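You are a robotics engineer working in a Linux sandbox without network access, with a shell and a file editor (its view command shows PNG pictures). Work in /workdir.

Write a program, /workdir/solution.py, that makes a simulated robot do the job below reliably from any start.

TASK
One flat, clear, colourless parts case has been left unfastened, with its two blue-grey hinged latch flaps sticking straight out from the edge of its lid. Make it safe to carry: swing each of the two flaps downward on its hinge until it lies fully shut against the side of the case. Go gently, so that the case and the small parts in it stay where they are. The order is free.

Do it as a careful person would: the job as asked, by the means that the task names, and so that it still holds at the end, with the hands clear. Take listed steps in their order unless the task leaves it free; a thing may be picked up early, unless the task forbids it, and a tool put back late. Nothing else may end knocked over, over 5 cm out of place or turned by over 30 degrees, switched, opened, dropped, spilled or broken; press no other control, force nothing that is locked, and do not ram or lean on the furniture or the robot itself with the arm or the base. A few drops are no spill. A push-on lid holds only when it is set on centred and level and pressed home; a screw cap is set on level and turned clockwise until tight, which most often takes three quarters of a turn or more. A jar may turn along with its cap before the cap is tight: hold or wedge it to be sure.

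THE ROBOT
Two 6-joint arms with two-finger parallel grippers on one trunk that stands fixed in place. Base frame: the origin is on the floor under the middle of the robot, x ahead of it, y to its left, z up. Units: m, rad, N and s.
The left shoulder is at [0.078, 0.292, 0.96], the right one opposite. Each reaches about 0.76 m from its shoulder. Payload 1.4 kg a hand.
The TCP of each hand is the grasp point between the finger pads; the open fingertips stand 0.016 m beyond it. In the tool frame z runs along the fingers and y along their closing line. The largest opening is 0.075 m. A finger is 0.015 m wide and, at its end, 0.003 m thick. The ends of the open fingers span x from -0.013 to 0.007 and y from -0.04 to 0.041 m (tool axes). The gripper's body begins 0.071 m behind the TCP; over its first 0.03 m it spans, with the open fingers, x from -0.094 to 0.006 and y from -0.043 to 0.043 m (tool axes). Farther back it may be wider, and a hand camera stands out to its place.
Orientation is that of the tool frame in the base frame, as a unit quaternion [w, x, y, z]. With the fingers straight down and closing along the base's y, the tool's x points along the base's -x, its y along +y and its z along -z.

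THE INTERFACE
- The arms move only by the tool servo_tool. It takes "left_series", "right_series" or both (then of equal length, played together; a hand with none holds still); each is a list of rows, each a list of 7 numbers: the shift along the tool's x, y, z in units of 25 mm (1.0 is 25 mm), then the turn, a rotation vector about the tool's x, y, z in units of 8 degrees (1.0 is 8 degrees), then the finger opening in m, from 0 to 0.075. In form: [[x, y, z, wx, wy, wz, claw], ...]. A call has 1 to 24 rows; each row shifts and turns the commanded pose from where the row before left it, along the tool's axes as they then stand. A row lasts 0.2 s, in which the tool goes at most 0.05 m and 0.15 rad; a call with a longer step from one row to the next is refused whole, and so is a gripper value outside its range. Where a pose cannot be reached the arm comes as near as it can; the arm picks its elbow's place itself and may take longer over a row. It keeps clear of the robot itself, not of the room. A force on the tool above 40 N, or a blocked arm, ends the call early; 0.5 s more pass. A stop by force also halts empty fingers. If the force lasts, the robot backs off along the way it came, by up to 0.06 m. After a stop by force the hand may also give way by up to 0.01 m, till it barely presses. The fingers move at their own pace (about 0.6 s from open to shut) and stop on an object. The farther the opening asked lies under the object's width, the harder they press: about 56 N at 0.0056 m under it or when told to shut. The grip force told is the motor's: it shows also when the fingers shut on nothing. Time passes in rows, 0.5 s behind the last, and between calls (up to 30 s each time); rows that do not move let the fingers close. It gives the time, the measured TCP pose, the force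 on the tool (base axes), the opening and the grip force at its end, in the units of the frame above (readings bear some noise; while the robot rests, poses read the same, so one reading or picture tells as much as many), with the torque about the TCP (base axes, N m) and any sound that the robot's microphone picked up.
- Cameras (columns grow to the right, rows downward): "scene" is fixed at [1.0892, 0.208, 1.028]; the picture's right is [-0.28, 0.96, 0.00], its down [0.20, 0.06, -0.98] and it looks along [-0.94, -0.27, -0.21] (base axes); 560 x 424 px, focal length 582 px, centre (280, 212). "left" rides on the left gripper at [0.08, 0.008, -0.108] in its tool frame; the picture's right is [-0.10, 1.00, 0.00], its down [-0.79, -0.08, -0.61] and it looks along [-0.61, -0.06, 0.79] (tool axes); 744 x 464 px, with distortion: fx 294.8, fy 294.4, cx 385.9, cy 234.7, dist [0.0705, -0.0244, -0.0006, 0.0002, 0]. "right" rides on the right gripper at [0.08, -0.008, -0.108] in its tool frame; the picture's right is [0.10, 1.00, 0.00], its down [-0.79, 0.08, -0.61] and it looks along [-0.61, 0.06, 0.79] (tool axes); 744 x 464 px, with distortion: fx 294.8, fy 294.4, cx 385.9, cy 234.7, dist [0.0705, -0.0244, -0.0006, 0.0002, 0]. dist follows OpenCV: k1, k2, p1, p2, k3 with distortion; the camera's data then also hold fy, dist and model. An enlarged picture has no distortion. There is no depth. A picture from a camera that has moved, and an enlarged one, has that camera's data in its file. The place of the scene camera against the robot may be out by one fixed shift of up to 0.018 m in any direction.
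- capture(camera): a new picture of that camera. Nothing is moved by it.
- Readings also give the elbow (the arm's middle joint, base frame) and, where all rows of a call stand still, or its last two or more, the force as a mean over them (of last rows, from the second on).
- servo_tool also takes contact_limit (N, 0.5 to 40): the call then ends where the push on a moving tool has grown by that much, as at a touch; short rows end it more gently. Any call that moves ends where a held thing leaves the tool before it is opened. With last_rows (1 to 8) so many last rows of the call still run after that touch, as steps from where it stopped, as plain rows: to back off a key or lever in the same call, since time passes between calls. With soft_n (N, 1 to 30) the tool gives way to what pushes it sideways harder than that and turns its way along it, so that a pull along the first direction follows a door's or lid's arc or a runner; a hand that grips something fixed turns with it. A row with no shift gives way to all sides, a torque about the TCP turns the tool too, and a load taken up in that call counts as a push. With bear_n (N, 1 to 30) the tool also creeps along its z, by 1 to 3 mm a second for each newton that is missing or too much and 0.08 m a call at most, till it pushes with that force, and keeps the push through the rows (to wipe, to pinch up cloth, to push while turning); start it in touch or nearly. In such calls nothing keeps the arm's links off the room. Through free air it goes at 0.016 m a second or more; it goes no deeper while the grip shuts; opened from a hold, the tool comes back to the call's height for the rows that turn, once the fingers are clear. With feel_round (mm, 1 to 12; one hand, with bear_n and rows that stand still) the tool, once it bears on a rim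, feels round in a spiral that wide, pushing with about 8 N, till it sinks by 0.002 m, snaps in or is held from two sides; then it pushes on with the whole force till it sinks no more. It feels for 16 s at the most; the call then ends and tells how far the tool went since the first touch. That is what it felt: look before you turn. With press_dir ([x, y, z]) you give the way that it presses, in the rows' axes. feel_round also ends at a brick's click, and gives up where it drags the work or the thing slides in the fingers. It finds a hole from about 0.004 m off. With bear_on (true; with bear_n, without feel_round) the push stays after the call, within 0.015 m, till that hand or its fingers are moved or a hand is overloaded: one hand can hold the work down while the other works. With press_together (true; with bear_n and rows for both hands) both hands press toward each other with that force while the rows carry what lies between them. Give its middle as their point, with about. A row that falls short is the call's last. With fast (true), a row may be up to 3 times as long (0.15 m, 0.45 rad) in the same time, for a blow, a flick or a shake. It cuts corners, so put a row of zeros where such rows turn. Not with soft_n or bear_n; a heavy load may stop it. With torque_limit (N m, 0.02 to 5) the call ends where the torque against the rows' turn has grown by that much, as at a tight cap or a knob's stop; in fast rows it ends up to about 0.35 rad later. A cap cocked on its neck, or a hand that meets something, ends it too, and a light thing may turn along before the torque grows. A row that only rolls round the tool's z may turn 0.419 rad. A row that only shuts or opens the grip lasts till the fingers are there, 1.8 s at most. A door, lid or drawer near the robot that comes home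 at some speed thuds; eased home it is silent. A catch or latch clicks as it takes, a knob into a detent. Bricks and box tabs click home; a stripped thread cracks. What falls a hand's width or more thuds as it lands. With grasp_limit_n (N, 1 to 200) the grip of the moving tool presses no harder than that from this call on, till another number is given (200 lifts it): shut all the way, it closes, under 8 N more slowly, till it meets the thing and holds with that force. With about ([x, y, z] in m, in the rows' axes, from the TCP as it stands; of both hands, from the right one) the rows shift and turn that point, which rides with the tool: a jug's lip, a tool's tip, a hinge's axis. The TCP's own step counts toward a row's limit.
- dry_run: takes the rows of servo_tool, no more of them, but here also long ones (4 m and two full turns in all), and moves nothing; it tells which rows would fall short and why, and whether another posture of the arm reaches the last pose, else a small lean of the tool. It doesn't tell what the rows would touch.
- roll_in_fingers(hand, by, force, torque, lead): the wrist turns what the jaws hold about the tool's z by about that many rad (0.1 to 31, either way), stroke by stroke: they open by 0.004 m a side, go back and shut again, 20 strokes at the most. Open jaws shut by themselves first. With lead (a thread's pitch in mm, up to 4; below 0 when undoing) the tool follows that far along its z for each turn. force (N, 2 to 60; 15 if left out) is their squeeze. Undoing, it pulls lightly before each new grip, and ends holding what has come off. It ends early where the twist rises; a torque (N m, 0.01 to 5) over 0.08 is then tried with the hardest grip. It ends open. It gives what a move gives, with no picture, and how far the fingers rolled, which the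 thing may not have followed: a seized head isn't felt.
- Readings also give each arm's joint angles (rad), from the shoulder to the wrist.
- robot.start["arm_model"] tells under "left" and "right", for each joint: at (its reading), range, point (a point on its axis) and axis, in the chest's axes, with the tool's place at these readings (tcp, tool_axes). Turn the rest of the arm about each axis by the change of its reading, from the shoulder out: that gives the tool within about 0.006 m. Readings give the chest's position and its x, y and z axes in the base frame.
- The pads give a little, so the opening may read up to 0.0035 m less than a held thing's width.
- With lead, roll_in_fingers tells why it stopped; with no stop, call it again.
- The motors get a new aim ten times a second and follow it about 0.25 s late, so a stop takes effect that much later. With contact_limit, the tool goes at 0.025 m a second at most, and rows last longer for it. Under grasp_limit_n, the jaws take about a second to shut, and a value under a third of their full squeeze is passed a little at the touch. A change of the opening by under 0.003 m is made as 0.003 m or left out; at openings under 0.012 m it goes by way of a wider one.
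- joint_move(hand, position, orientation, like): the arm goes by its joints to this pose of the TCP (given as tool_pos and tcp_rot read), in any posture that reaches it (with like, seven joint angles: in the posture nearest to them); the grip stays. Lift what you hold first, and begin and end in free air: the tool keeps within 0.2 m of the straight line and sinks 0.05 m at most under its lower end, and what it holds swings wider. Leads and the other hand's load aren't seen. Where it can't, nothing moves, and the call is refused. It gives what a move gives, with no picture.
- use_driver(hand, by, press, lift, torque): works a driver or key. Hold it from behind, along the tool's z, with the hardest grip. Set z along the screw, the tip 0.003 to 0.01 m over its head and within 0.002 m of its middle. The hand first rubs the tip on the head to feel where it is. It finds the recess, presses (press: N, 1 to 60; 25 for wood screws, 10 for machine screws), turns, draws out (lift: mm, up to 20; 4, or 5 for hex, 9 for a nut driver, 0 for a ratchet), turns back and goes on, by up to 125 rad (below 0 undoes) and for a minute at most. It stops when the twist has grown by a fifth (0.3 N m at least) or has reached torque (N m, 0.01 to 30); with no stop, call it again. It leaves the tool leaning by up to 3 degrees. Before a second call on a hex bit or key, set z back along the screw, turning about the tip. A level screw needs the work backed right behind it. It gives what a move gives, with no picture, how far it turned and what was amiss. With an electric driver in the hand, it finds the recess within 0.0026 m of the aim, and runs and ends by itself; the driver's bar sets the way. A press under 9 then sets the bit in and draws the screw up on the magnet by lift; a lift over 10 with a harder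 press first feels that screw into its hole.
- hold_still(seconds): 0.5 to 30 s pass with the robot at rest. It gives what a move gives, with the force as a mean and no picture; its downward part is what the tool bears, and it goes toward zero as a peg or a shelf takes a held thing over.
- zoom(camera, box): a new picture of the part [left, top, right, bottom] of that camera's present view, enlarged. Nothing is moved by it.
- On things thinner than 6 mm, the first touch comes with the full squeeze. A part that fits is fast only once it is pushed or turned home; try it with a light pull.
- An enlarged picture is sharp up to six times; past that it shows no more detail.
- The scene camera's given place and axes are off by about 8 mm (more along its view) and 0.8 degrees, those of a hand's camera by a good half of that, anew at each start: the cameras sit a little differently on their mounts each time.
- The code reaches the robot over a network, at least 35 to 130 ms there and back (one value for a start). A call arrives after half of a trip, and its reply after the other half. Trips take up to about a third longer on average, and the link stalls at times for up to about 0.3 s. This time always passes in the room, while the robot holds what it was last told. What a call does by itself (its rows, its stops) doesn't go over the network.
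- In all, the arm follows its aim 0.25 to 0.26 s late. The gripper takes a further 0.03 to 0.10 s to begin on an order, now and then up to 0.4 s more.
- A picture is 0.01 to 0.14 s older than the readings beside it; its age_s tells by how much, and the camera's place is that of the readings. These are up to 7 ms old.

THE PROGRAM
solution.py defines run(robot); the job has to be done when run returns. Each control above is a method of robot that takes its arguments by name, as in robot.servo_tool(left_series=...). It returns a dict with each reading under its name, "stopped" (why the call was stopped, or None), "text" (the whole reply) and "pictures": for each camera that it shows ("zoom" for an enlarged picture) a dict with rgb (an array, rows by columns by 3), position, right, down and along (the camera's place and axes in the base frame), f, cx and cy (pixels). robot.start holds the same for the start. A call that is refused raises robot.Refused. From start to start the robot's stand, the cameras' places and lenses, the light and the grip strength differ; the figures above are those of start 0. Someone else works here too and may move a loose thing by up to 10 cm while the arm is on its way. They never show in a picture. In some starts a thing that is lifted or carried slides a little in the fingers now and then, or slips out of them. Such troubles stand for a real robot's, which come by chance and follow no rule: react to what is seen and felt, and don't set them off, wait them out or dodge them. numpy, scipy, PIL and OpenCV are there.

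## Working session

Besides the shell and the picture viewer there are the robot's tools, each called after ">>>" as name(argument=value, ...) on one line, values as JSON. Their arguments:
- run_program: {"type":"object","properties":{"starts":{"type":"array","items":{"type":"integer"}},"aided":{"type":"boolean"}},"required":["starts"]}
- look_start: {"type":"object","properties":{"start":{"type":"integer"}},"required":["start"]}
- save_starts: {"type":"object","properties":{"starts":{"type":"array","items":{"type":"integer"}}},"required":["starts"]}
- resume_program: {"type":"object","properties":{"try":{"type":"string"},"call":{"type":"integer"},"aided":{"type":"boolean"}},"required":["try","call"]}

Start 0 reads:
clock: 0.0
left_tool_pos: [0.3637, 0.1515, 0.9113]
left_tcp_rot: [0.0, 0.0, 1.0, -0.004]
left_force: [-0.1, -0.2, -0.9]
left_ft_torque: [-0.07, -0.02, 0.02]
left_gripper_width: 0.075
left_grasp_force: 0.1
left_joint angles: [0.401, 0.429, 0.0, 1.574, 1.134, 1.564, 0.401]
left_elbow: [0.1801, 0.2491, 1.2001]
right_tool_pos: [0.3207, -0.0893, 0.9113]
right_tcp_rot: [0.0, -0.001, 1.0, 0.005]
right_force: [0.4, -0.1, 0.4]
right_ft_torque: [-0.04, 0.03, 0.01]
right_gripper_width: 0.075
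right_grasp_force: 0.1
right_joint angles: [0.602, 0.396, 0.0, 1.621, 1.117, 1.562, 0.6]
right_elbow: [0.1609, -0.2309, 1.2027]
chest position: [0.0001, 0.0001, 0.9601]
chest axes: [[1.0, 0.0, 0.0], [0.0, 1.0, 0.0], [0.0, 0.0, 1.0]]
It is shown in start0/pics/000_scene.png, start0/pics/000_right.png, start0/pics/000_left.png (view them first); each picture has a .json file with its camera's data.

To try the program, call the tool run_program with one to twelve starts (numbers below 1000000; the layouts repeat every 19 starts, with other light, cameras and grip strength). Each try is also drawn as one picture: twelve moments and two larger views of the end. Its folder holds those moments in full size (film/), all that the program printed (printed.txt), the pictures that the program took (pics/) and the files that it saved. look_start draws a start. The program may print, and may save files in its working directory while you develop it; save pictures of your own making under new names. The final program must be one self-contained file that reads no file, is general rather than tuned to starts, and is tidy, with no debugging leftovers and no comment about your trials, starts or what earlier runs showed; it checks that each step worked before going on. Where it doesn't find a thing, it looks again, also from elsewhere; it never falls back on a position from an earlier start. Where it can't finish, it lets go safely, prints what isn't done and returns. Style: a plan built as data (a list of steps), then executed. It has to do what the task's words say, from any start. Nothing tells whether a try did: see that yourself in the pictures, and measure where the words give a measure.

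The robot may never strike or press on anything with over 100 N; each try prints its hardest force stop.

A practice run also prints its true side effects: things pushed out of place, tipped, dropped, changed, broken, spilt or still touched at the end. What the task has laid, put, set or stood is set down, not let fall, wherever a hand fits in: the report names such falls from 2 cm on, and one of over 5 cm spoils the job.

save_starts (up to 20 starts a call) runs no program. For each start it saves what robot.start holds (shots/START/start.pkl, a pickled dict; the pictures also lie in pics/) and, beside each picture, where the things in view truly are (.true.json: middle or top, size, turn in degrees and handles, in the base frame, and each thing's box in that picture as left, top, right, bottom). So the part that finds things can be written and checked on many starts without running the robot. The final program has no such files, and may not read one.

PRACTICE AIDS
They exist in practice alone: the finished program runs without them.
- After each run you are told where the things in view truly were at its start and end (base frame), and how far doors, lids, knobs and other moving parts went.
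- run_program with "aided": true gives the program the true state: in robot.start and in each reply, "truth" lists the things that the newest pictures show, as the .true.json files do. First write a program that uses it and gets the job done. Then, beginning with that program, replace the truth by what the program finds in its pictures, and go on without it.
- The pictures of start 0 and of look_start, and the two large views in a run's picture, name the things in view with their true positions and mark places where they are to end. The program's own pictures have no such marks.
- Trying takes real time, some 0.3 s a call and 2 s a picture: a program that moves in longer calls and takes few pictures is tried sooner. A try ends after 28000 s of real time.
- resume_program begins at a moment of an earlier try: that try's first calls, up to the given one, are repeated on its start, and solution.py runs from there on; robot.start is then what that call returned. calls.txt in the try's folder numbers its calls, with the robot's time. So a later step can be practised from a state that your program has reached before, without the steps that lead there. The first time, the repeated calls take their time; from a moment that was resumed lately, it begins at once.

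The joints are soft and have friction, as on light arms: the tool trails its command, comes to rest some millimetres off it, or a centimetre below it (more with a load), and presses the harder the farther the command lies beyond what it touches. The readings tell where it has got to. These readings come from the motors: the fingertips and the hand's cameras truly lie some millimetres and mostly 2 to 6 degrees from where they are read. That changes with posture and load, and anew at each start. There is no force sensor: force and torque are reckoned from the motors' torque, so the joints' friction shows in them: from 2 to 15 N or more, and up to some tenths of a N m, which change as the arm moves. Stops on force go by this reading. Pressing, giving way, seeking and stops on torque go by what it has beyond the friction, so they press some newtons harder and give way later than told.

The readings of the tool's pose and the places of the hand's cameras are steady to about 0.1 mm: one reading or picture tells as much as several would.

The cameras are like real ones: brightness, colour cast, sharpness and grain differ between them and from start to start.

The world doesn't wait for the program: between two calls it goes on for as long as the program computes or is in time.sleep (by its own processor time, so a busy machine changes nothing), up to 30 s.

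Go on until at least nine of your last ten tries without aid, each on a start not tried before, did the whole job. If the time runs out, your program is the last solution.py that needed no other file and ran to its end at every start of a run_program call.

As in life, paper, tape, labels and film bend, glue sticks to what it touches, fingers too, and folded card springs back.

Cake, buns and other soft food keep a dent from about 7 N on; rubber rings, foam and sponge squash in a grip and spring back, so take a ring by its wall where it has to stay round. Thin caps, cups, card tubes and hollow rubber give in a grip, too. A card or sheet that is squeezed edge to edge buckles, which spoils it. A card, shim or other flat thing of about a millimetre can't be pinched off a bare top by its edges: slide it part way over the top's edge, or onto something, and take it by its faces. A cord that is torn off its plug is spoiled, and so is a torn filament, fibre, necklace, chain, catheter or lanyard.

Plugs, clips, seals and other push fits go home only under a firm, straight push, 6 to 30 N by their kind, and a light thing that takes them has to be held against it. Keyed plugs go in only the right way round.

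```bash
cd /workdir; ls -laR . | head -50; cat start0/pics/*.json
```

```text
.:
total 16
drwxr-xr-x  4 agent agent 4096 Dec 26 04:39 .
drwxr-xr-x 22 root  root  4096 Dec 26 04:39 ..
drwxr-xr-x  2 agent agent 4096 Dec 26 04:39 pics
drwxr-xr-x  3 agent agent 4096 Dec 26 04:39 start0

./pics:
total 8
drwxr-xr-x 2 agent agent 4096 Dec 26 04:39 .
drwxr-xr-x 4 agent agent 4096 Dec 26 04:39 ..

./start0:
total 12
drwxr-xr-x 3 agent agent 4096 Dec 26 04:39 .
drwxr-xr-x 4 agent agent 4096 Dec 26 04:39 ..
drwxr-xr-x 2 agent agent 4096 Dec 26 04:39 pics

./start0/pics:
total 1200
drwxr-xr-x 2 agent agent   4096 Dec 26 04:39 .
drwxr-xr-x 3 agent agent   4096 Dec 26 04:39 ..
-rw-r--r-- 1 agent agent    277 Jan  1  1970 000_left.json
-rw-r--r-- 1 agent agent 423749 Jan  1  1970 000_left.png
-rw-r--r-- 1 agent agent    273 Jan  1  1970 000_right.json
-rw-r--r-- 1 agent agent 479574 Jan  1  1970 000_right.png
-rw-r--r-- 1 agent agent    196 Jan  1  1970 000_scene.json
-rw-r--r-- 1 agent agent 295264 Jan  1  1970 000_scene.png
{"position": [0.2839, 0.1599, 1.0188], "right": [0.0977, 0.9952, -0.0052], "down": [0.7863, -0.074, 0.6135], "along": [0.6101, -0.0641, -0.7897], "f": 294.8, "cx": 385.9, "cy": 234.7, "fy": 294.4, "dist": [0.0705, -0.0244, -0.0006, 0.0002, 0], "model": "radial", "age_s": 0.03}{"position": [0.241, -0.099, 1.0175], "right": [-0.0991, 0.995, 0.012], "down": [0.7855, 0.0708, 0.6149], "along": [0.611, 0.0703, -0.7885], "f": 294.8, "cx": 385.9, "cy": 234.7, "fy": 294.4, "dist": [0.0705, -0.0244, -0.0006, 0.0002, 0], "model": "radial", "age_s": 0.019}{"position": [1.0892, 0.208, 1.028], "right": [-0.2783, 0.9605, 0.0], "down": [0.1977, 0.0573, -0.9786], "along": [-0.9399, -0.2723, -0.2059], "f": 582.5, "cx": 280.0, "cy": 212.0, "age_s": 0.042}
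```

View /workdir/start0/pics/000_scene.png

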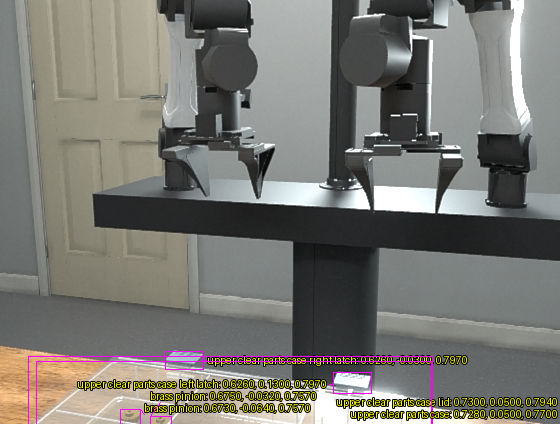

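View /workdir/start0/pics/000_right.png

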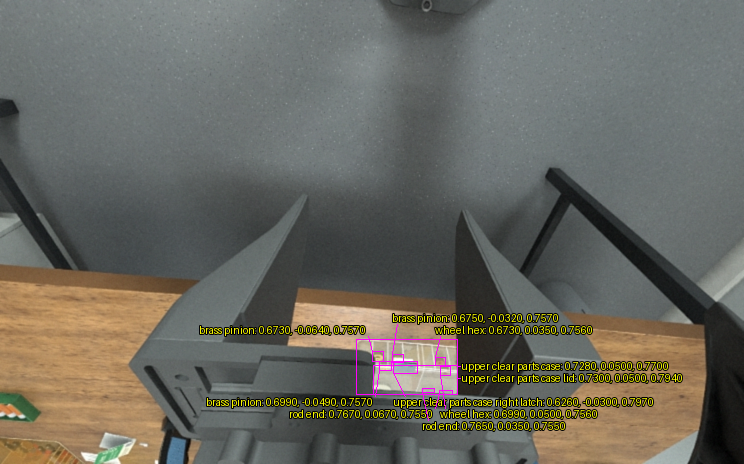

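View /workdir/start0/pics/000_left.png

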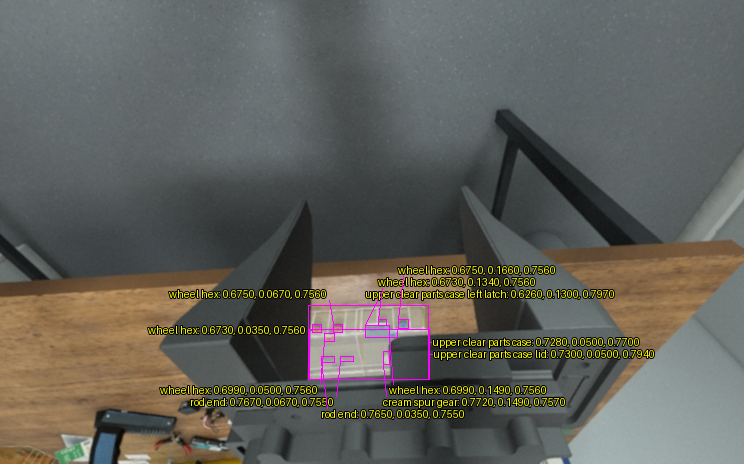

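>>> save_starts(starts=[0,1,2,3,4,5,6,7,8,9,10,11,12,13,14,15,16,17,18])

```text
shots/0: start.pkl, pics/000_scene.true.json, pics/000_right.true.json, pics/000_left.true.json
shots/1: start.pkl, pics/000_scene.true.json, pics/000_right.true.json, pics/000_left.true.json
shots/2: start.pkl, pics/000_scene.true.json, pics/000_right.true.json, pics/000_left.true.json
shots/3: start.pkl, pics/000_scene.true.json, pics/000_right.true.json, pics/000_left.true.json
shots/4: start.pkl, pics/000_scene.true.json, pics/000_right.true.json, pics/000_left.true.json
shots/5: start.pkl, pics/000_scene.true.json, pics/000_right.true.json, pics/000_left.true.json
shots/6: start.pkl, pics/000_scene.true.json, pics/000_right.true.json, pics/000_left.true.json
shots/7: start.pkl, pics/000_scene.true.json, pics/000_right.true.json, pics/000_left.true.json
shots/8: start.pkl, pics/000_scene.true.json, pics/000_right.true.json, pics/000_left.true.json
shots/9: start.pkl, pics/000_scene.true.json, pics/000_right.true.json, pics/000_left.true.json
shots/10: start.pkl, pics/000_scene.true.json, pics/000_right.true.json, pics/000_left.true.json
shots/11: start.pkl, pics/000_scene.true.json, pics/000_right.true.json, pics/000_left.true.json
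shots/12: start.pkl, pics/000_scene.true.json, pics/000_right.true.json, pics/000_left.true.json
shots/13: start.pkl, pics/000_scene.true.json, pics/000_right.true.json, pics/000_left.true.json
shots/14: start.pkl, pics/000_scene.true.json, pics/000_right.true.json, pics/000_left.true.json
shots/15: start.pkl, pics/000_scene.true.json, pics/000_right.true.json, pics/000_left.true.json
shots/16: start.pkl, pics/000_scene.true.json, pics/000_right.true.json, pics/000_left.true.json
shots/17: start.pkl, pics/000_scene.true.json, pics/000_right.true.json, pics/000_left.true.json
shots/18: start.pkl, pics/000_scene.true.json, pics/000_right.true.json, pics/000_left.true.json
```

>>> look_start(start=1)

```text
clock: 0.0
left_tool_pos: [0.3056, 0.1317, 0.9693]
left_tcp_rot: [-0.004, 0.003, 1.0, 0.007]
left_force: [-0.9, -0.3, 0.3]
left_ft_torque: [0.0, 0.0, 0.03]
left_gripper_width: 0.075
left_grasp_force: 0.1
left_joint angles: [0.531, 0.255, 0.0, 1.581, 1.321, 1.578, 0.527]
left_elbow: [0.1352, 0.2561, 1.215]
right_tool_pos: [0.3495, -0.1827, 0.9683]
right_tcp_rot: [0.001, 0.0, 1.0, 0.004]
right_force: [0.5, -0.3, 0.0]
right_ft_torque: [0.0, 0.02, -0.01]
right_gripper_width: 0.075
right_grasp_force: 0.1
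right_joint angles: [0.335, 0.309, 0.0, 1.513, 1.314, 1.564, 0.333]
right_elbow: [0.154, -0.267, 1.212]
chest position: [-0.0003, 0.0001, 0.9599]
chest axes: [[1.0, -0.0002, 0.0], [0.0002, 1.0, 0.0], [0.0, 0.0, 1.0]]
pictures: runs/002_start1/pics/000_scene.png, runs/002_start1/pics/000_right.png, runs/002_start1/pics/000_left.png
```

```bash
cd /workdir; ls shots/0 shots/0/pics; cat shots/0/pics/000_scene.true.json; echo; python3 -c "
import pickle
d=pickle.load(open('shots/0/start.pkl','rb'))
for k,v in d.items():
    if k=='pictures':
        for c,p in v.items(): print(c,{a:(b if a!='rgb' else b.shape) for a,b in p.items()})
    else: print(k,repr(v))
"; nproc; free -g; python3 -c "import cv2,scipy,numpy;print(cv2.__version__,scipy.__version__,numpy.__version__)"; pip list 2>/dev/null
```

```text
shots/0:
pics
start.pkl

shots/0/pics:
000_left.json
000_left.png
000_left.true.json
000_right.json
000_right.png
000_right.true.json
000_scene.json
000_scene.png
000_scene.true.json
{"time_s": 0.0, "things": [{"name": "upper clear parts case left latch", "centre": [0.626, 0.13, 0.797], "handles": [[0.618, 0.13, 0.797]], "moves": "turns", "axis": [0.0, 1.0, 0.0], "pivot": [0.636, 0.13, 0.793], "now": 90.0, "shut_open": [0.0, 90.0], "box": [333, 372, 371, 393]}, {"name": "upper clear parts case right latch", "centre": [0.626, -0.03, 0.797], "handles": [[0.618, -0.03, 0.797]], "moves": "turns", "axis": [0.0, 1.0, 0.0], "pivot": [0.636, -0.03, 0.793], "now": 90.0, "shut_open": [0.0, 90.0], "box": [165, 351, 203, 369]}, {"name": "wheel hex", "centre": [0.673, 0.134, 0.756], "size": [0.014, 0.012, 0.006], "yaw": -113.0, "tilt": 0, "foot_top_z": [0.753, 0.759]}, {"name": "wheel hex", "centre": [0.675, 0.166, 0.756], "size": [0.014, 0.012, 0.006], "yaw": -105.0, "tilt": 0, "foot_top_z":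 [0.753, 0.759]}, {"name": "wheel hex", "centre": [0.675, 0.067, 0.756], "size": [0.014, 0.012, 0.006], "yaw": -96.0, "tilt": 0, "foot_top_z": [0.753, 0.759]}, {"name": "wheel hex", "centre": [0.673, 0.035, 0.756], "size": [0.014, 0.012, 0.006], "yaw": -80.0, "tilt": 0, "foot_top_z": [0.753, 0.759]}, {"name": "wheel hex", "centre": [0.699, 0.149, 0.756], "size": [0.014, 0.012, 0.006], "yaw": -104.0, "tilt": 0, "foot_top_z": [0.753, 0.759]}, {"name": "wheel hex", "centre": [0.699, 0.05, 0.756], "size": [0.014, 0.012, 0.006], "yaw": -98.0, "tilt": 0, "foot_top_z": [0.753, 0.759]}, {"name": "brass pinion", "centre": [0.673, -0.064, 0.757], "size": [0.018, 0.018, 0.008], "yaw": -98.0, "tilt": 0, "foot_top_z": [0.753, 0.761], "box": [120, 409, 140, 424]}, {"name": "brass pinion", "centre": [0.675, -0.032, 0.757], "size": [0.018, 0.018, 0.008], "yaw": -71.0, "tilt": 0, "foot_top_z": [0.753, 0.761], "box": [150, 416, 171, 424]}, {"name": "upper clear parts case lid", "centre": [0.73, 0.05, 0.794], "handles": [[0.637, 0.05, 0.794]], "moves": "turns", "axis": [0.0, 1.0, 0.0], "pivot": [0.822, 0.05, 0.793], "now": -0.0, "shut_open": [0.0, 115.0], "box": [28, 356, 432, 424]}, {"name": "upper clear parts case", "centre": [0.728, 0.05, 0.77], "size": [0.298, 0.188, 0.041], "yaw": -90.0, "tilt": 0, "foot_top_z": [0.75, 0.791], "box": [36, 361, 431, 424]}, {"name": "brass pinion", "centre": [0.699, -0.049, 0.757], "size": [0.018, 0.018, 0.008], "yaw": -97.0, "tilt": 0, "foot_top_z": [0.753, 0.761]}, {"name": "cream spur gear", "centre": [0.772, 0.149, 0.757], "size": [0.04, 0.04, 0.008], "yaw": -90.0, "tilt": 0, "foot_top_z": [0.753, 0.761]}, {"name": "rod end", "centre": [0.767, 0.067, 0.755], "size": [0.022, 0.008, 0.005], "yaw": -94.0, "tilt": 0, "foot_top_z": [0.753, 0.758]}, {"name":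 "rod end", "centre": [0.765, 0.035, 0.755], "size": [0.022, 0.008, 0.005], "yaw": -81.0, "tilt": 0, "foot_top_z": [0.753, 0.758]}]}
stopped None
text 'clock: 0.0\nleft_tool_pos: [0.3637, 0.1515, 0.9113]\nleft_tcp_rot: [0.0, 0.0, 1.0, -0.004]\nleft_force: [-0.1, -0.2, -0.9]\nleft_ft_torque: [-0.07, -0.02, 0.02]\nleft_gripper_width: 0.075\nleft_grasp_force: 0.1\nleft_joint angles: [0.401, 0.429, 0.0, 1.574, 1.134, 1.564, 0.401]\nleft_elbow: [0.1801, 0.2491, 1.2001]\nright_tool_pos: [0.3207, -0.0893, 0.9113]\nright_tcp_rot: [0.0, -0.001, 1.0, 0.005]\nright_force: [0.4, -0.1, 0.4]\nright_ft_torque: [-0.04, 0.03, 0.01]\nright_gripper_width: 0.075\nright_grasp_force: 0.1\nright_joint angles: [0.602, 0.396, 0.0, 1.621, 1.117, 1.562, 0.6]\nright_elbow: [0.1609, -0.2309, 1.2027]\nchest position: [0.0001, 0.0001, 0.9601]\nchest axes: [[1.0, 0.0, 0.0], [0.0, 1.0, 0.0], [0.0, 0.0, 1.0]]'
clock 0.0
left_tool_pos [0.3637, 0.1515, 0.9113]
left_tcp_rot [0.0, 0.0, 1.0, -0.004]
left_force [-0.1, -0.2, -0.9]
left_ft_torque [-0.07, -0.02, 0.02]
left_gripper_width 0.075
left_grasp_force 0.1
left_joint angles [0.401, 0.429, 0.0, 1.574, 1.134, 1.564, 0.401]
left_elbow [0.1801, 0.2491, 1.2001]
right_tool_pos [0.3207, -0.0893, 0.9113]
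right_tcp_rot [0.0, -0.001, 1.0, 0.005]
right_force [0.4, -0.1, 0.4]
right_ft_torque [-0.04, 0.03, 0.01]
right_gripper_width 0.075
right_grasp_force 0.1
right_joint angles [0.602, 0.396, 0.0, 1.621, 1.117, 1.562, 0.6]
right_elbow [0.1609, -0.2309, 1.2027]
chest position [0.0001, 0.0001, 0.9601]
chest axes [[1.0, 0.0, 0.0], [0.0, 1.0, 0.0], [0.0, 0.0, 1.0]]
scene {'position': array([1.0892, 0.208 , 1.028 ]), 'right': array([-0.2783,  0.9605,  0.    ]), 'down': array([ 0.1977,  0.0573, -0.9786]), 'along': array([-0.9399, -0.2723, -0.2059]), 'f': 582.5, 'cx': 280.0, 'cy': 212.0, 'age_s': 0.042, 'rgb': (424, 560, 3)}
right {'position': array([ 0.241 , -0.099 ,  1.0175]), 'right': array([-0.0991,  0.995 ,  0.012 ]), 'down': array([0.7855, 0.0708, 0.6149]), 'along': array([ 0.611 ,  0.0703, -0.7885]), 'f': 294.8, 'cx': 385.9, 'cy': 234.7, 'fy': 294.4, 'dist': array([ 0.0705, -0.0244, -0.0006,  0.0002,  0.    ]), 'model': 'radial', 'age_s': 0.019, 'rgb': (464, 744, 3)}
left {'position': array([0.2839, 0.1599, 1.0188]), 'right': array([ 0.0977,  0.9952, -0.0052]), 'down': array([ 0.7863, -0.074 ,  0.6135]), 'along': array([ 0.6101, -0.0641, -0.7897]), 'f': 294.8, 'cx': 385.9, 'cy': 234.7, 'fy': 294.4, 'dist': array([ 0.0705, -0.0244, -0.0006,  0.0002,  0.    ]), 'model': 'radial', 'age_s': 0.03, 'rgb': (464, 744, 3)}
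arm_model {'left': {'at': [0.4009, 0.42935, 0.0, 1.57481, 1.13516, 1.56451, 0.40073], 'range': [[-2.58309, 3.01942], [-1.53589, 2.05949], [0.0, 0.0], [0.03491, 3.05433], [-1.53589, 1.53589], [0.03491, 3.10669], [-2.05949, 2.05949]], 'point': [[0.06, 0.3, -0.0409], [0.0784, 0.2922, 0.0], [0.0784, 0.2922, 0.0], [0.1796, 0.2493, 0.24], [0.4075, 0.1527, 0.1916], [0.444, 0.1372, 0.1177], [0.4076, 0.1524, 0.0823]], 'axis': [[0.0, 0.0, -1.0], [0.3903, 0.9207, 0.0], [0.0, 0.0, 0.0], [0.3903, 0.9207, 0.0], [0.3903, 0.9207, 0.0], [0.9207, -0.3903, 0.0022], [0.0004, 0.0067, 1.0]], 'slides': [False, False, False, False, False, False, False], 'tcp': [0.3636, 0.1515, -0.0487], 'tool_axes': [[-1.0, 0.0002, 0.0004], [0.0002, 1.0, -0.0067], [-0.0004, -0.0067, -1.0]]}, 'right': {'at': [0.60127, 0.39689, 0.0, 1.62124, 1.11666, 1.56207, 0.59987], 'range': [[-2.58309, 3.01942], [-1.53589, 2.05949], [0.0, 0.0], [0.03491, 3.05433], [-1.53589, 1.53589], [0.03491, 3.10669], [-2.05949, 2.05949]], 'point': [[0.06, -0.3, -0.0409], [0.0765, -0.2887, 0.0], [0.0765, -0.2887, 0.0], [0.1606, -0.2309, 0.2435], [0.3642, -0.0913, 0.1916], [0.3972, -0.0687, 0.1179], [0.3646, -0.0906, 0.0823]], 'axis': [[0.0, 0.0, 1.0], [-0.5658, 0.8246, 0.0], [0.0, 0.0, 0.0], [-0.5658, 0.8246, 0.0], [-0.5658, 0.8246, 0.0], [-0.8246, -0.5657, -0.0069], [0.0007, 0.0111, -0.9999]], 'slides': [False, False, False, False, False, False, False], 'tcp': [0.3207, -0.0892, -0.0487], 'tool_axes': [[-1.0, -0.0016, -0.0007], [-0.0016, 0.9999, 0.0111], [0.0007, 0.0111, -0.9999]]}}
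2
               total        used        free      shared  buff/cache   available
Mem:               3           0           3           0           0           3
Swap:              0           0           0
4.12.0 1.16.1 2.3.5
```

View /workdir/runs/002_start1/pics/000_scene.png

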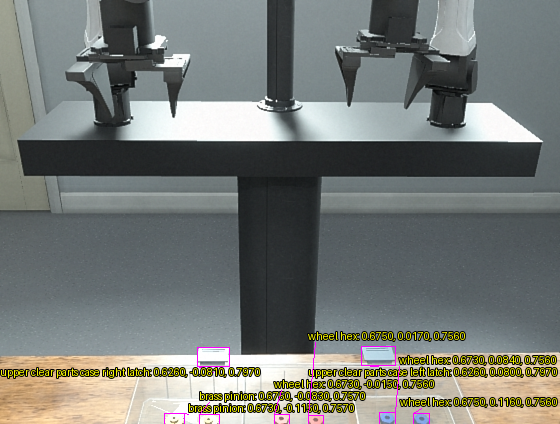

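```bash
cd /workdir; cat > tabulate.py <<'E'
import json,pickle,numpy as np
for s in range(19):
    d=pickle.load(open(f'shots/{s}/start.pkl','rb'))
    T={}
    for c in ['scene','left','right']:
        for t in json.load(open(f'shots/{s}/pics/000_{c}.true.json'))['things']:
            T.setdefault((t['name'],tuple(t['centre'])),t)
    print('==',s,'L',d['left_tool_pos'],'R',d['right_tool_pos'],'chest',d['chest position'],'cam',d['pictures']['scene']['position'],d['pictures']['scene']['along'],d['pictures']['scene']['f'])
    oth=set()
    for (n,c),t in T.items():
        if 'case' in n: print('   ',{k:v for k,v in t.items() if k not in('box','moves')})
        else: oth.add(n)
    print('    ',oth)
E
python3 tabulate.py
python3 -c "
from PIL import Image
W=Image.new('RGB',(560*4,424*5))
for s in range(19):
    W.paste(Image.open(f'shots/{s}/pics/000_scene.png'),(560*(s%4),424*(s//4)))
W.save('pics/scenes.png')
W=Image.new('RGB',(558*4,348*5))
for s in range(19):
    W.paste(Image.open(f'shots/{s}/pics/000_left.png').resize((558,348)),(558*(s%4),348*(s//4)))
W.save('pics/lefts.png')
"
```

```text
== 0 L [0.3637, 0.1515, 0.9113] R [0.3207, -0.0893, 0.9113] chest [0.0001, 0.0001, 0.9601] cam [1.0892 0.208  1.028 ] [-0.9399 -0.2723 -0.2059] 582.5
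    {'name': 'upper clear parts case left latch', 'centre': [0.626, 0.13, 0.797], 'handles': [[0.618, 0.13, 0.797]], 'axis': [0.0, 1.0, 0.0], 'pivot': [0.636, 0.13, 0.793], 'now': 90.0, 'shut_open': [0.0, 90.0]}
    {'name': 'upper clear parts case right latch', 'centre': [0.626, -0.03, 0.797], 'handles': [[0.618, -0.03, 0.797]], 'axis': [0.0, 1.0, 0.0], 'pivot': [0.636, -0.03, 0.793], 'now': 90.0, 'shut_open': [0.0, 90.0]}
    {'name': 'upper clear parts case lid', 'centre': [0.73, 0.05, 0.794], 'handles': [[0.637, 0.05, 0.794]], 'axis': [0.0, 1.0, 0.0], 'pivot': [0.822, 0.05, 0.793], 'now': -0.0, 'shut_open': [0.0, 115.0]}
    {'name': 'upper clear parts case', 'centre': [0.728, 0.05, 0.77], 'size': [0.298, 0.188, 0.041], 'yaw': -90.0, 'tilt': 0, 'foot_top_z': [0.75, 0.791]}
     {'rod end', 'cream spur gear', 'brass pinion', 'wheel hex'}
== 1 L [0.3056, 0.1317, 0.9693] R [0.3495, -0.1827, 0.9683] chest [-0.0003, 0.0001, 0.9599] cam [ 1.0806 -0.0327  1.1606] [-0.9013  0.017  -0.433 ] 582.5
    {'name': 'upper clear parts case left latch', 'centre': [0.626, 0.08, 0.797], 'handles': [[0.619, 0.08, 0.797]], 'axis': [0.0, 1.0, 0.0], 'pivot': [0.637, 0.08, 0.793], 'now': 90.0, 'shut_open': [0.0, 90.0]}
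    {'name': 'upper clear parts case right latch', 'centre': [0.626, -0.081, 0.797], 'handles': [[0.618, -0.081, 0.797]], 'axis': [0.0, 1.0, 0.0], 'pivot': [0.636, -0.081, 0.793], 'now': 90.0, 'shut_open': [0.0, 90.0]}
     {'brass pinion', 'wheel hex'}
== 2 L [0.2736, 0.4441, 0.9648] R [0.3096, -0.1263, 0.9991] chest [0.0001, -0.0, 0.9599] cam [1.2427 0.0495 1.1203] [-0.9471  0.0377 -0.3188] 582.5
    {'name': 'upper clear parts case left latch', 'centre': [0.676, 0.03, 0.797], 'handles': [[0.669, 0.03, 0.797]], 'axis': [0.0, 1.0, 0.0], 'pivot': [0.687, 0.03, 0.793], 'now': 90.0, 'shut_open': [0.0, 90.0]}
    {'name': 'upper clear parts case right latch', 'centre': [0.676, -0.131, 0.797], 'handles': [[0.668, -0.131, 0.797]], 'axis': [0.0, 1.0, 0.0], 'pivot': [0.686, -0.131, 0.793], 'now': 90.0, 'shut_open': [0.0, 90.0]}
     set()
== 3 L [0.3753, 0.1274, 0.9117] R [0.2587, -0.0863, 1.0035] chest [0.0001, -0.0, 0.9599] cam [ 1.111  -0.1056  1.1436] [-0.8925  0.191  -0.4087] 582.5
    {'name': 'upper clear parts case left latch', 'centre': [0.676, 0.08, 0.797], 'handles': [[0.668, 0.08, 0.797]], 'axis': [0.0, 1.0, 0.0], 'pivot': [0.686, 0.08, 0.793], 'now': 90.0, 'shut_open': [0.0, 90.0]}
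    {'name': 'upper clear parts case right latch', 'centre': [0.676, -0.08, 0.797], 'handles': [[0.668, -0.08, 0.797]], 'axis': [0.0, 1.0, 0.0], 'pivot': [0.686, -0.08, 0.793], 'now': 90.0, 'shut_open': [0.0, 90.0]}
    {'name': 'upper clear parts case lid', 'centre': [0.78, 0.0, 0.794], 'handles': [[0.687, 0.0, 0.794]], 'axis': [0.0, 1.0, 0.0], 'pivot': [0.872, 0.0, 0.793], 'now': -0.0, 'shut_open': [0.0, 115.0]}
     {'brass pinion', 'wheel hex'}
== 4 L [0.3057, 0.1358, 0.9853] R [0.3676, -0.1415, 0.911] chest [-0.0001, -0.0002, 0.96] cam [1.1156 0.0655 1.0745] [-0.9573 -0.0642 -0.2819] 582.5
    {'name': 'upper clear parts case left latch', 'centre': [0.626, 0.13, 0.797], 'handles': [[0.619, 0.13, 0.797]], 'axis': [0.0, 1.0, 0.0], 'pivot': [0.637, 0.13, 0.793], 'now': 90.0, 'shut_open': [0.0, 90.0]}
    {'name': 'upper clear parts case right latch', 'centre': [0.626, -0.031, 0.797], 'handles': [[0.618, -0.031, 0.797]], 'axis': [0.0, 1.0, 0.0], 'pivot': [0.636, -0.031, 0.793], 'now': 90.0, 'shut_open': [0.0, 90.0]}
    {'name': 'upper clear parts case lid', 'centre': [0.73, 0.05, 0.794], 'handles': [[0.638, 0.05, 0.794]], 'axis': [0.0, 1.0, 0.0], 'pivot': [0.823, 0.05, 0.793], 'now': -0.0, 'shut_open': [0.0, 115.0]}
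    {'name': 'upper clear parts case', 'centre': [0.728, 0.05, 0.77], 'size': [0.298, 0.188, 0.041], 'yaw': -90.0, 'tilt': 0, 'foot_top_z': [0.75, 0.791]}
     {'cream spur gear', 'brass pinion', 'wheel hex'}
== 5 L [0.3134, 0.1156, 0.9676] R [0.3479, -0.1857, 0.9557] chest [-0.0, 0.0001, 0.9599] cam [ 1.0315 -0.3392  1.086 ] [-0.8289  0.4733 -0.2983] 582.5
    {'name': 'upper clear parts case left latch', 'centre': [0.626, 0.08, 0.797], 'handles': [[0.619, 0.08, 0.797]], 'axis': [0.0, 1.0, 0.0], 'pivot': [0.637, 0.08, 0.793], 'now': 90.0, 'shut_open': [0.0, 90.0]}
    {'name': 'upper clear parts case right latch', 'centre': [0.626, -0.081, 0.797], 'handles': [[0.618, -0.081, 0.797]], 'axis': [0.0, 1.0, 0.0], 'pivot': [0.636, -0.081, 0.793], 'now': 90.0, 'shut_open': [0.0, 90.0]}
     {'brass pinion', 'wheel hex'}
== 6 L [0.3173, 0.1044, 0.9369] R [0.2969, -0.1499, 1.0178] chest [-0.0002, 0.0002, 0.9601] cam [ 1.0549 -0.3403  1.1157] [-0.8098  0.4539 -0.3717] 582.5
    {'name': 'upper clear parts case left latch', 'centre': [0.676, 0.03, 0.797], 'handles': [[0.669, 0.03, 0.797]], 'axis': [0.0, 1.0, 0.0], 'pivot': [0.687, 0.03, 0.793], 'now': 90.0, 'shut_open': [0.0, 90.0]}
    {'name': 'upper clear parts case right latch', 'centre': [0.676, -0.131, 0.797], 'handles': [[0.668, -0.131, 0.797]], 'axis': [0.0, 1.0, 0.0], 'pivot': [0.686, -0.131, 0.793], 'now': 90.0, 'shut_open': [0.0, 90.0]}
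     {'wheel hex'}
== 7 L [0.3084, 0.1258, 0.9858] R [0.3056, -0.1335, 0.9671] chest [0.0001, 0.0, 0.9601] cam [ 1.121  -0.0572  1.1385] [-0.9082  0.0953 -0.4075] 582.5
    {'name': 'upper clear parts case left latch', 'centre': [0.676, 0.08, 0.797], 'handles': [[0.669, 0.08, 0.797]], 'axis': [0.0, 1.0, 0.0], 'pivot': [0.687, 0.08, 0.793], 'now': 90.0, 'shut_open': [0.0, 90.0]}
    {'name': 'upper clear parts case right latch', 'centre': [0.676, -0.081, 0.797], 'handles': [[0.668, -0.081, 0.797]], 'axis': [0.0, 1.0, 0.0], 'pivot': [0.686, -0.081, 0.793], 'now': 90.0, 'shut_open': [0.0, 90.0]}
     set()
== 8 L [0.3076, 0.1283, 0.9844] R [0.3214, -0.0856, 0.9474] chest [-0.0002, -0.0, 0.9599] cam [ 0.76   -0.55    1.0241] [-0.4409  0.8795 -0.1793] 582.5
    {'name': 'upper clear parts case left latch', 'centre': [0.626, 0.13, 0.797], 'handles': [[0.618, 0.13, 0.797]], 'axis': [0.0, 1.0, 0.0], 'pivot': [0.636, 0.13, 0.793], 'now': 90.0, 'shut_open': [0.0, 90.0]}
    {'name': 'upper clear parts case right latch', 'centre': [0.626, -0.03, 0.797], 'handles': [[0.618, -0.03, 0.797]], 'axis': [0.0, 1.0, 0.0], 'pivot': [0.636, -0.03, 0.793], 'now': 90.0, 'shut_open': [0.0, 90.0]}
     {'brass pinion', 'wheel hex'}
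== 9 L [0.3531, 0.178, 0.9111] R [0.304, -0.1374, 0.9898] chest [0.0, 0.0002, 0.96] cam [0.2462 0.6347 1.0222] [ 0.3759 -0.9154 -0.1442] 582.5
    {'name': 'upper clear parts case left latch', 'centre': [0.626, 0.08, 0.797], 'handles': [[0.619, 0.08, 0.797]], 'axis': [0.0, 1.0, 0.0], 'pivot': [0.637, 0.08, 0.793], 'now': 90.0, 'shut_open': [0.0, 90.0]}
    {'name': 'upper clear parts case right latch', 'centre': [0.626, -0.081, 0.797], 'handles': [[0.618, -0.081, 0.797]], 'axis': [0.0, 1.0, 0.0], 'pivot': [0.636, -0.081, 0.793], 'now': 90.0, 'shut_open': [0.0, 90.0]}
    {'name': 'upper clear parts case lid', 'centre': [0.73, 0.0, 0.794], 'handles': [[0.637, 0.0, 0.794]], 'axis': [0.0, 1.0, 0.0], 'pivot': [0.822, 0.0, 0.793], 'now': -0.0, 'shut_open': [0.0, 115.0]}
    {'name': 'upper clear parts case', 'centre': [0.728, 0.0, 0.77], 'size': [0.298, 0.188, 0.041], 'yaw': -90.0, 'tilt': 0, 'foot_top_z': [0.75, 0.791]}
     {'brass pinion', 'wheel hex'}
== 10 L [0.3051, 0.1365, 0.9696] R [0.3647, -0.1482, 0.9465] chest [-0.0001, -0.0, 0.9598] cam [ 0.8868 -0.5367  1.0865] [-0.5616  0.7669 -0.3105] 582.5
    {'name': 'upper clear parts case left latch', 'centre': [0.676, 0.03, 0.797], 'handles': [[0.669, 0.03, 0.797]], 'axis': [0.0, 1.0, 0.0], 'pivot': [0.687, 0.03, 0.793], 'now': 90.0, 'shut_open': [0.0, 90.0]}
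    {'name': 'upper clear parts case right latch', 'centre': [0.676, -0.131, 0.797], 'handles': [[0.668, -0.131, 0.797]], 'axis': [0.0, 1.0, 0.0], 'pivot': [0.686, -0.131, 0.793], 'now': 90.0, 'shut_open': [0.0, 90.0]}
     {'brass pinion', 'wheel hex'}
== 11 L [0.3268, 0.523, 0.9468] R [0.351, -0.1777, 0.9108] chest [0.0, 0.0, 0.96] cam [ 1.1313 -0.3052  1.1229] [-0.8302  0.4415 -0.3405] 582.5
    {'name': 'upper clear parts case left latch', 'centre': [0.676, 0.08, 0.797], 'handles': [[0.669, 0.08, 0.797]], 'axis': [0.0, 1.0, 0.0], 'pivot': [0.687, 0.08, 0.793], 'now': 90.0, 'shut_open': [0.0, 90.0]}
    {'name': 'upper clear parts case right latch', 'centre': [0.676, -0.081, 0.797], 'handles': [[0.668, -0.081, 0.797]], 'axis': [0.0, 1.0, 0.0], 'pivot': [0.686, -0.081, 0.793], 'now': 90.0, 'shut_open': [0.0, 90.0]}
     {'brass pinion', 'wheel hex'}
== 12 L [0.3115, 0.1191, 0.9577] R [0.3156, -0.1041, 0.94] chest [0.0001, -0.0, 0.96] cam [1.1085e+00 1.0000e-04 1.0342e+00] [-9.774e-01 -5.000e-04 -2.114e-01] 582.5
    {'name': 'upper clear parts case left latch', 'centre': [0.626, 0.08, 0.797], 'handles': [[0.619, 0.08, 0.797]], 'axis': [0.0, 1.0, 0.0], 'pivot': [0.637, 0.08, 0.793], 'now': 90.0, 'shut_open': [0.0, 90.0]}
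    {'name': 'upper clear parts case right latch', 'centre': [0.626, -0.081, 0.797], 'handles': [[0.618, -0.081, 0.797]], 'axis': [0.0, 1.0, 0.0], 'pivot': [0.636, -0.081, 0.793], 'now': 90.0, 'shut_open': [0.0, 90.0]}
     {'brass pinion', 'wheel hex'}
== 13 L [0.3212, 0.0871, 0.9473] R [0.383, -0.1881, 0.9105] chest [-0.0001, 0.0, 0.9599] cam [0.8722 0.4775 1.0635] [-0.5653 -0.7821 -0.2623] 582.5
    {'name': 'upper clear parts case left latch', 'centre': [0.676, 0.03, 0.797], 'handles': [[0.669, 0.03, 0.797]], 'axis': [0.0, 1.0, 0.0], 'pivot': [0.687, 0.03, 0.793], 'now': 90.0, 'shut_open': [0.0, 90.0]}
    {'name': 'upper clear parts case right latch', 'centre': [0.676, -0.131, 0.797], 'handles': [[0.668, -0.131, 0.797]], 'axis': [0.0, 1.0, 0.0], 'pivot': [0.686, -0.131, 0.793], 'now': 90.0, 'shut_open': [0.0, 90.0]}
    {'name': 'upper clear parts case lid', 'centre': [0.78, -0.05, 0.794], 'handles': [[0.687, -0.05, 0.794]], 'axis': [0.0, 1.0, 0.0], 'pivot': [0.872, -0.05, 0.793], 'now': -0.0, 'shut_open': [0.0, 115.0]}
    {'name': 'upper clear parts case', 'centre': [0.778, -0.05, 0.77], 'size': [0.298, 0.188, 0.041], 'yaw': -90.0, 'tilt': 0, 'foot_top_z': [0.75, 0.791]}
     {'brass pinion', 'wheel hex'}
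== 14 L [0.2606, 0.4613, 0.9877] R [0.349, -0.1847, 0.9415] chest [-0.0001, -0.0, 0.96] cam [ 0.796  -0.5779  1.1433] [-0.4458  0.8155 -0.369 ] 582.5
    {'name': 'upper clear parts case left latch', 'centre': [0.676, 0.08, 0.797], 'handles': [[0.669, 0.08, 0.797]], 'axis': [0.0, 1.0, 0.0], 'pivot': [0.687, 0.08, 0.793], 'now': 90.0, 'shut_open': [0.0, 90.0]}
    {'name': 'upper clear parts case right latch', 'centre': [0.676, -0.081, 0.797], 'handles': [[0.668, -0.081, 0.797]], 'axis': [0.0, 1.0, 0.0], 'pivot': [0.686, -0.081, 0.793], 'now': 90.0, 'shut_open': [0.0, 90.0]}
     {'brass pinion'}
== 15 L [0.3455, 0.5049, 0.9544] R [0.3005, -0.1402, 1.0123] chest [-0.0, -0.0, 0.9601] cam [1.1848 0.4986 1.1989] [-0.8411 -0.412  -0.3505] 495.5
    {'name': 'upper clear parts case left latch', 'centre': [0.676, 0.03, 0.797], 'handles': [[0.669, 0.03, 0.797]], 'axis': [0.0, 1.0, 0.0], 'pivot': [0.687, 0.03, 0.793], 'now': 90.0, 'shut_open': [0.0, 90.0]}
    {'name': 'upper clear parts case right latch', 'centre': [0.676, -0.131, 0.797], 'handles': [[0.668, -0.131, 0.797]], 'axis': [0.0, 1.0, 0.0], 'pivot': [0.686, -0.131, 0.793], 'now': 90.0, 'shut_open': [0.0, 90.0]}
     set()
== 16 L [0.2968, 0.1507, 0.9683] R [0.3579, -0.1657, 0.9366] chest [0.0001, -0.0001, 0.9599] cam [ 0.869  -0.5059  1.1842] [-0.5301  0.7205 -0.4471] 582.5
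    {'name': 'upper clear parts case left latch', 'centre': [0.676, 0.08, 0.797], 'handles': [[0.669, 0.08, 0.797]], 'axis': [0.0, 1.0, 0.0], 'pivot': [0.687, 0.08, 0.793], 'now': 90.0, 'shut_open': [0.0, 90.0]}
    {'name': 'upper clear parts case right latch', 'centre': [0.676, -0.081, 0.797], 'handles': [[0.668, -0.081, 0.797]], 'axis': [0.0, 1.0, 0.0], 'pivot': [0.686, -0.081, 0.793], 'now': 90.0, 'shut_open': [0.0, 90.0]}
     {'brass pinion', 'wheel hex'}
== 17 L [0.309, 0.1294, 0.9604] R [0.3643, -0.1517, 0.9108] chest [0.0002, 0.0001, 0.9602] cam [ 1.126  -0.1552  1.0765] [-0.9251  0.2349 -0.2982] 582.5
    {'name': 'upper clear parts case left latch', 'centre': [0.676, 0.08, 0.797], 'handles': [[0.669, 0.08, 0.797]], 'axis': [0.0, 1.0, 0.0], 'pivot': [0.687, 0.08, 0.793], 'now': 90.0, 'shut_open': [0.0, 90.0]}
    {'name': 'upper clear parts case right latch', 'centre': [0.676, -0.081, 0.797], 'handles': [[0.668, -0.081, 0.797]], 'axis': [0.0, 1.0, 0.0], 'pivot': [0.686, -0.081, 0.793], 'now': 90.0, 'shut_open': [0.0, 90.0]}
     {'brass pinion', 'wheel hex'}
== 18 L [0.3873, 0.2008, 0.9106] R [0.3083, -0.1282, 0.9753] chest [-0.0001, 0.0001, 0.9598] cam [ 1.0664 -0.2454  1.167 ] [-0.8135  0.3635 -0.454 ] 582.5
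    {'name': 'upper clear parts case left latch', 'centre': [0.676, 0.08, 0.797], 'handles': [[0.669, 0.08, 0.797]], 'axis': [0.0, 1.0, 0.0], 'pivot': [0.687, 0.08, 0.793], 'now': 90.0, 'shut_open': [0.0, 90.0]}
    {'name': 'upper clear parts case right latch', 'centre': [0.676, -0.081, 0.797], 'handles': [[0.668, -0.081, 0.797]], 'axis': [0.0, 1.0, 0.0], 'pivot': [0.686, -0.081, 0.793], 'now': 90.0, 'shut_open': [0.0, 90.0]}
     {'wheel hex'}
```

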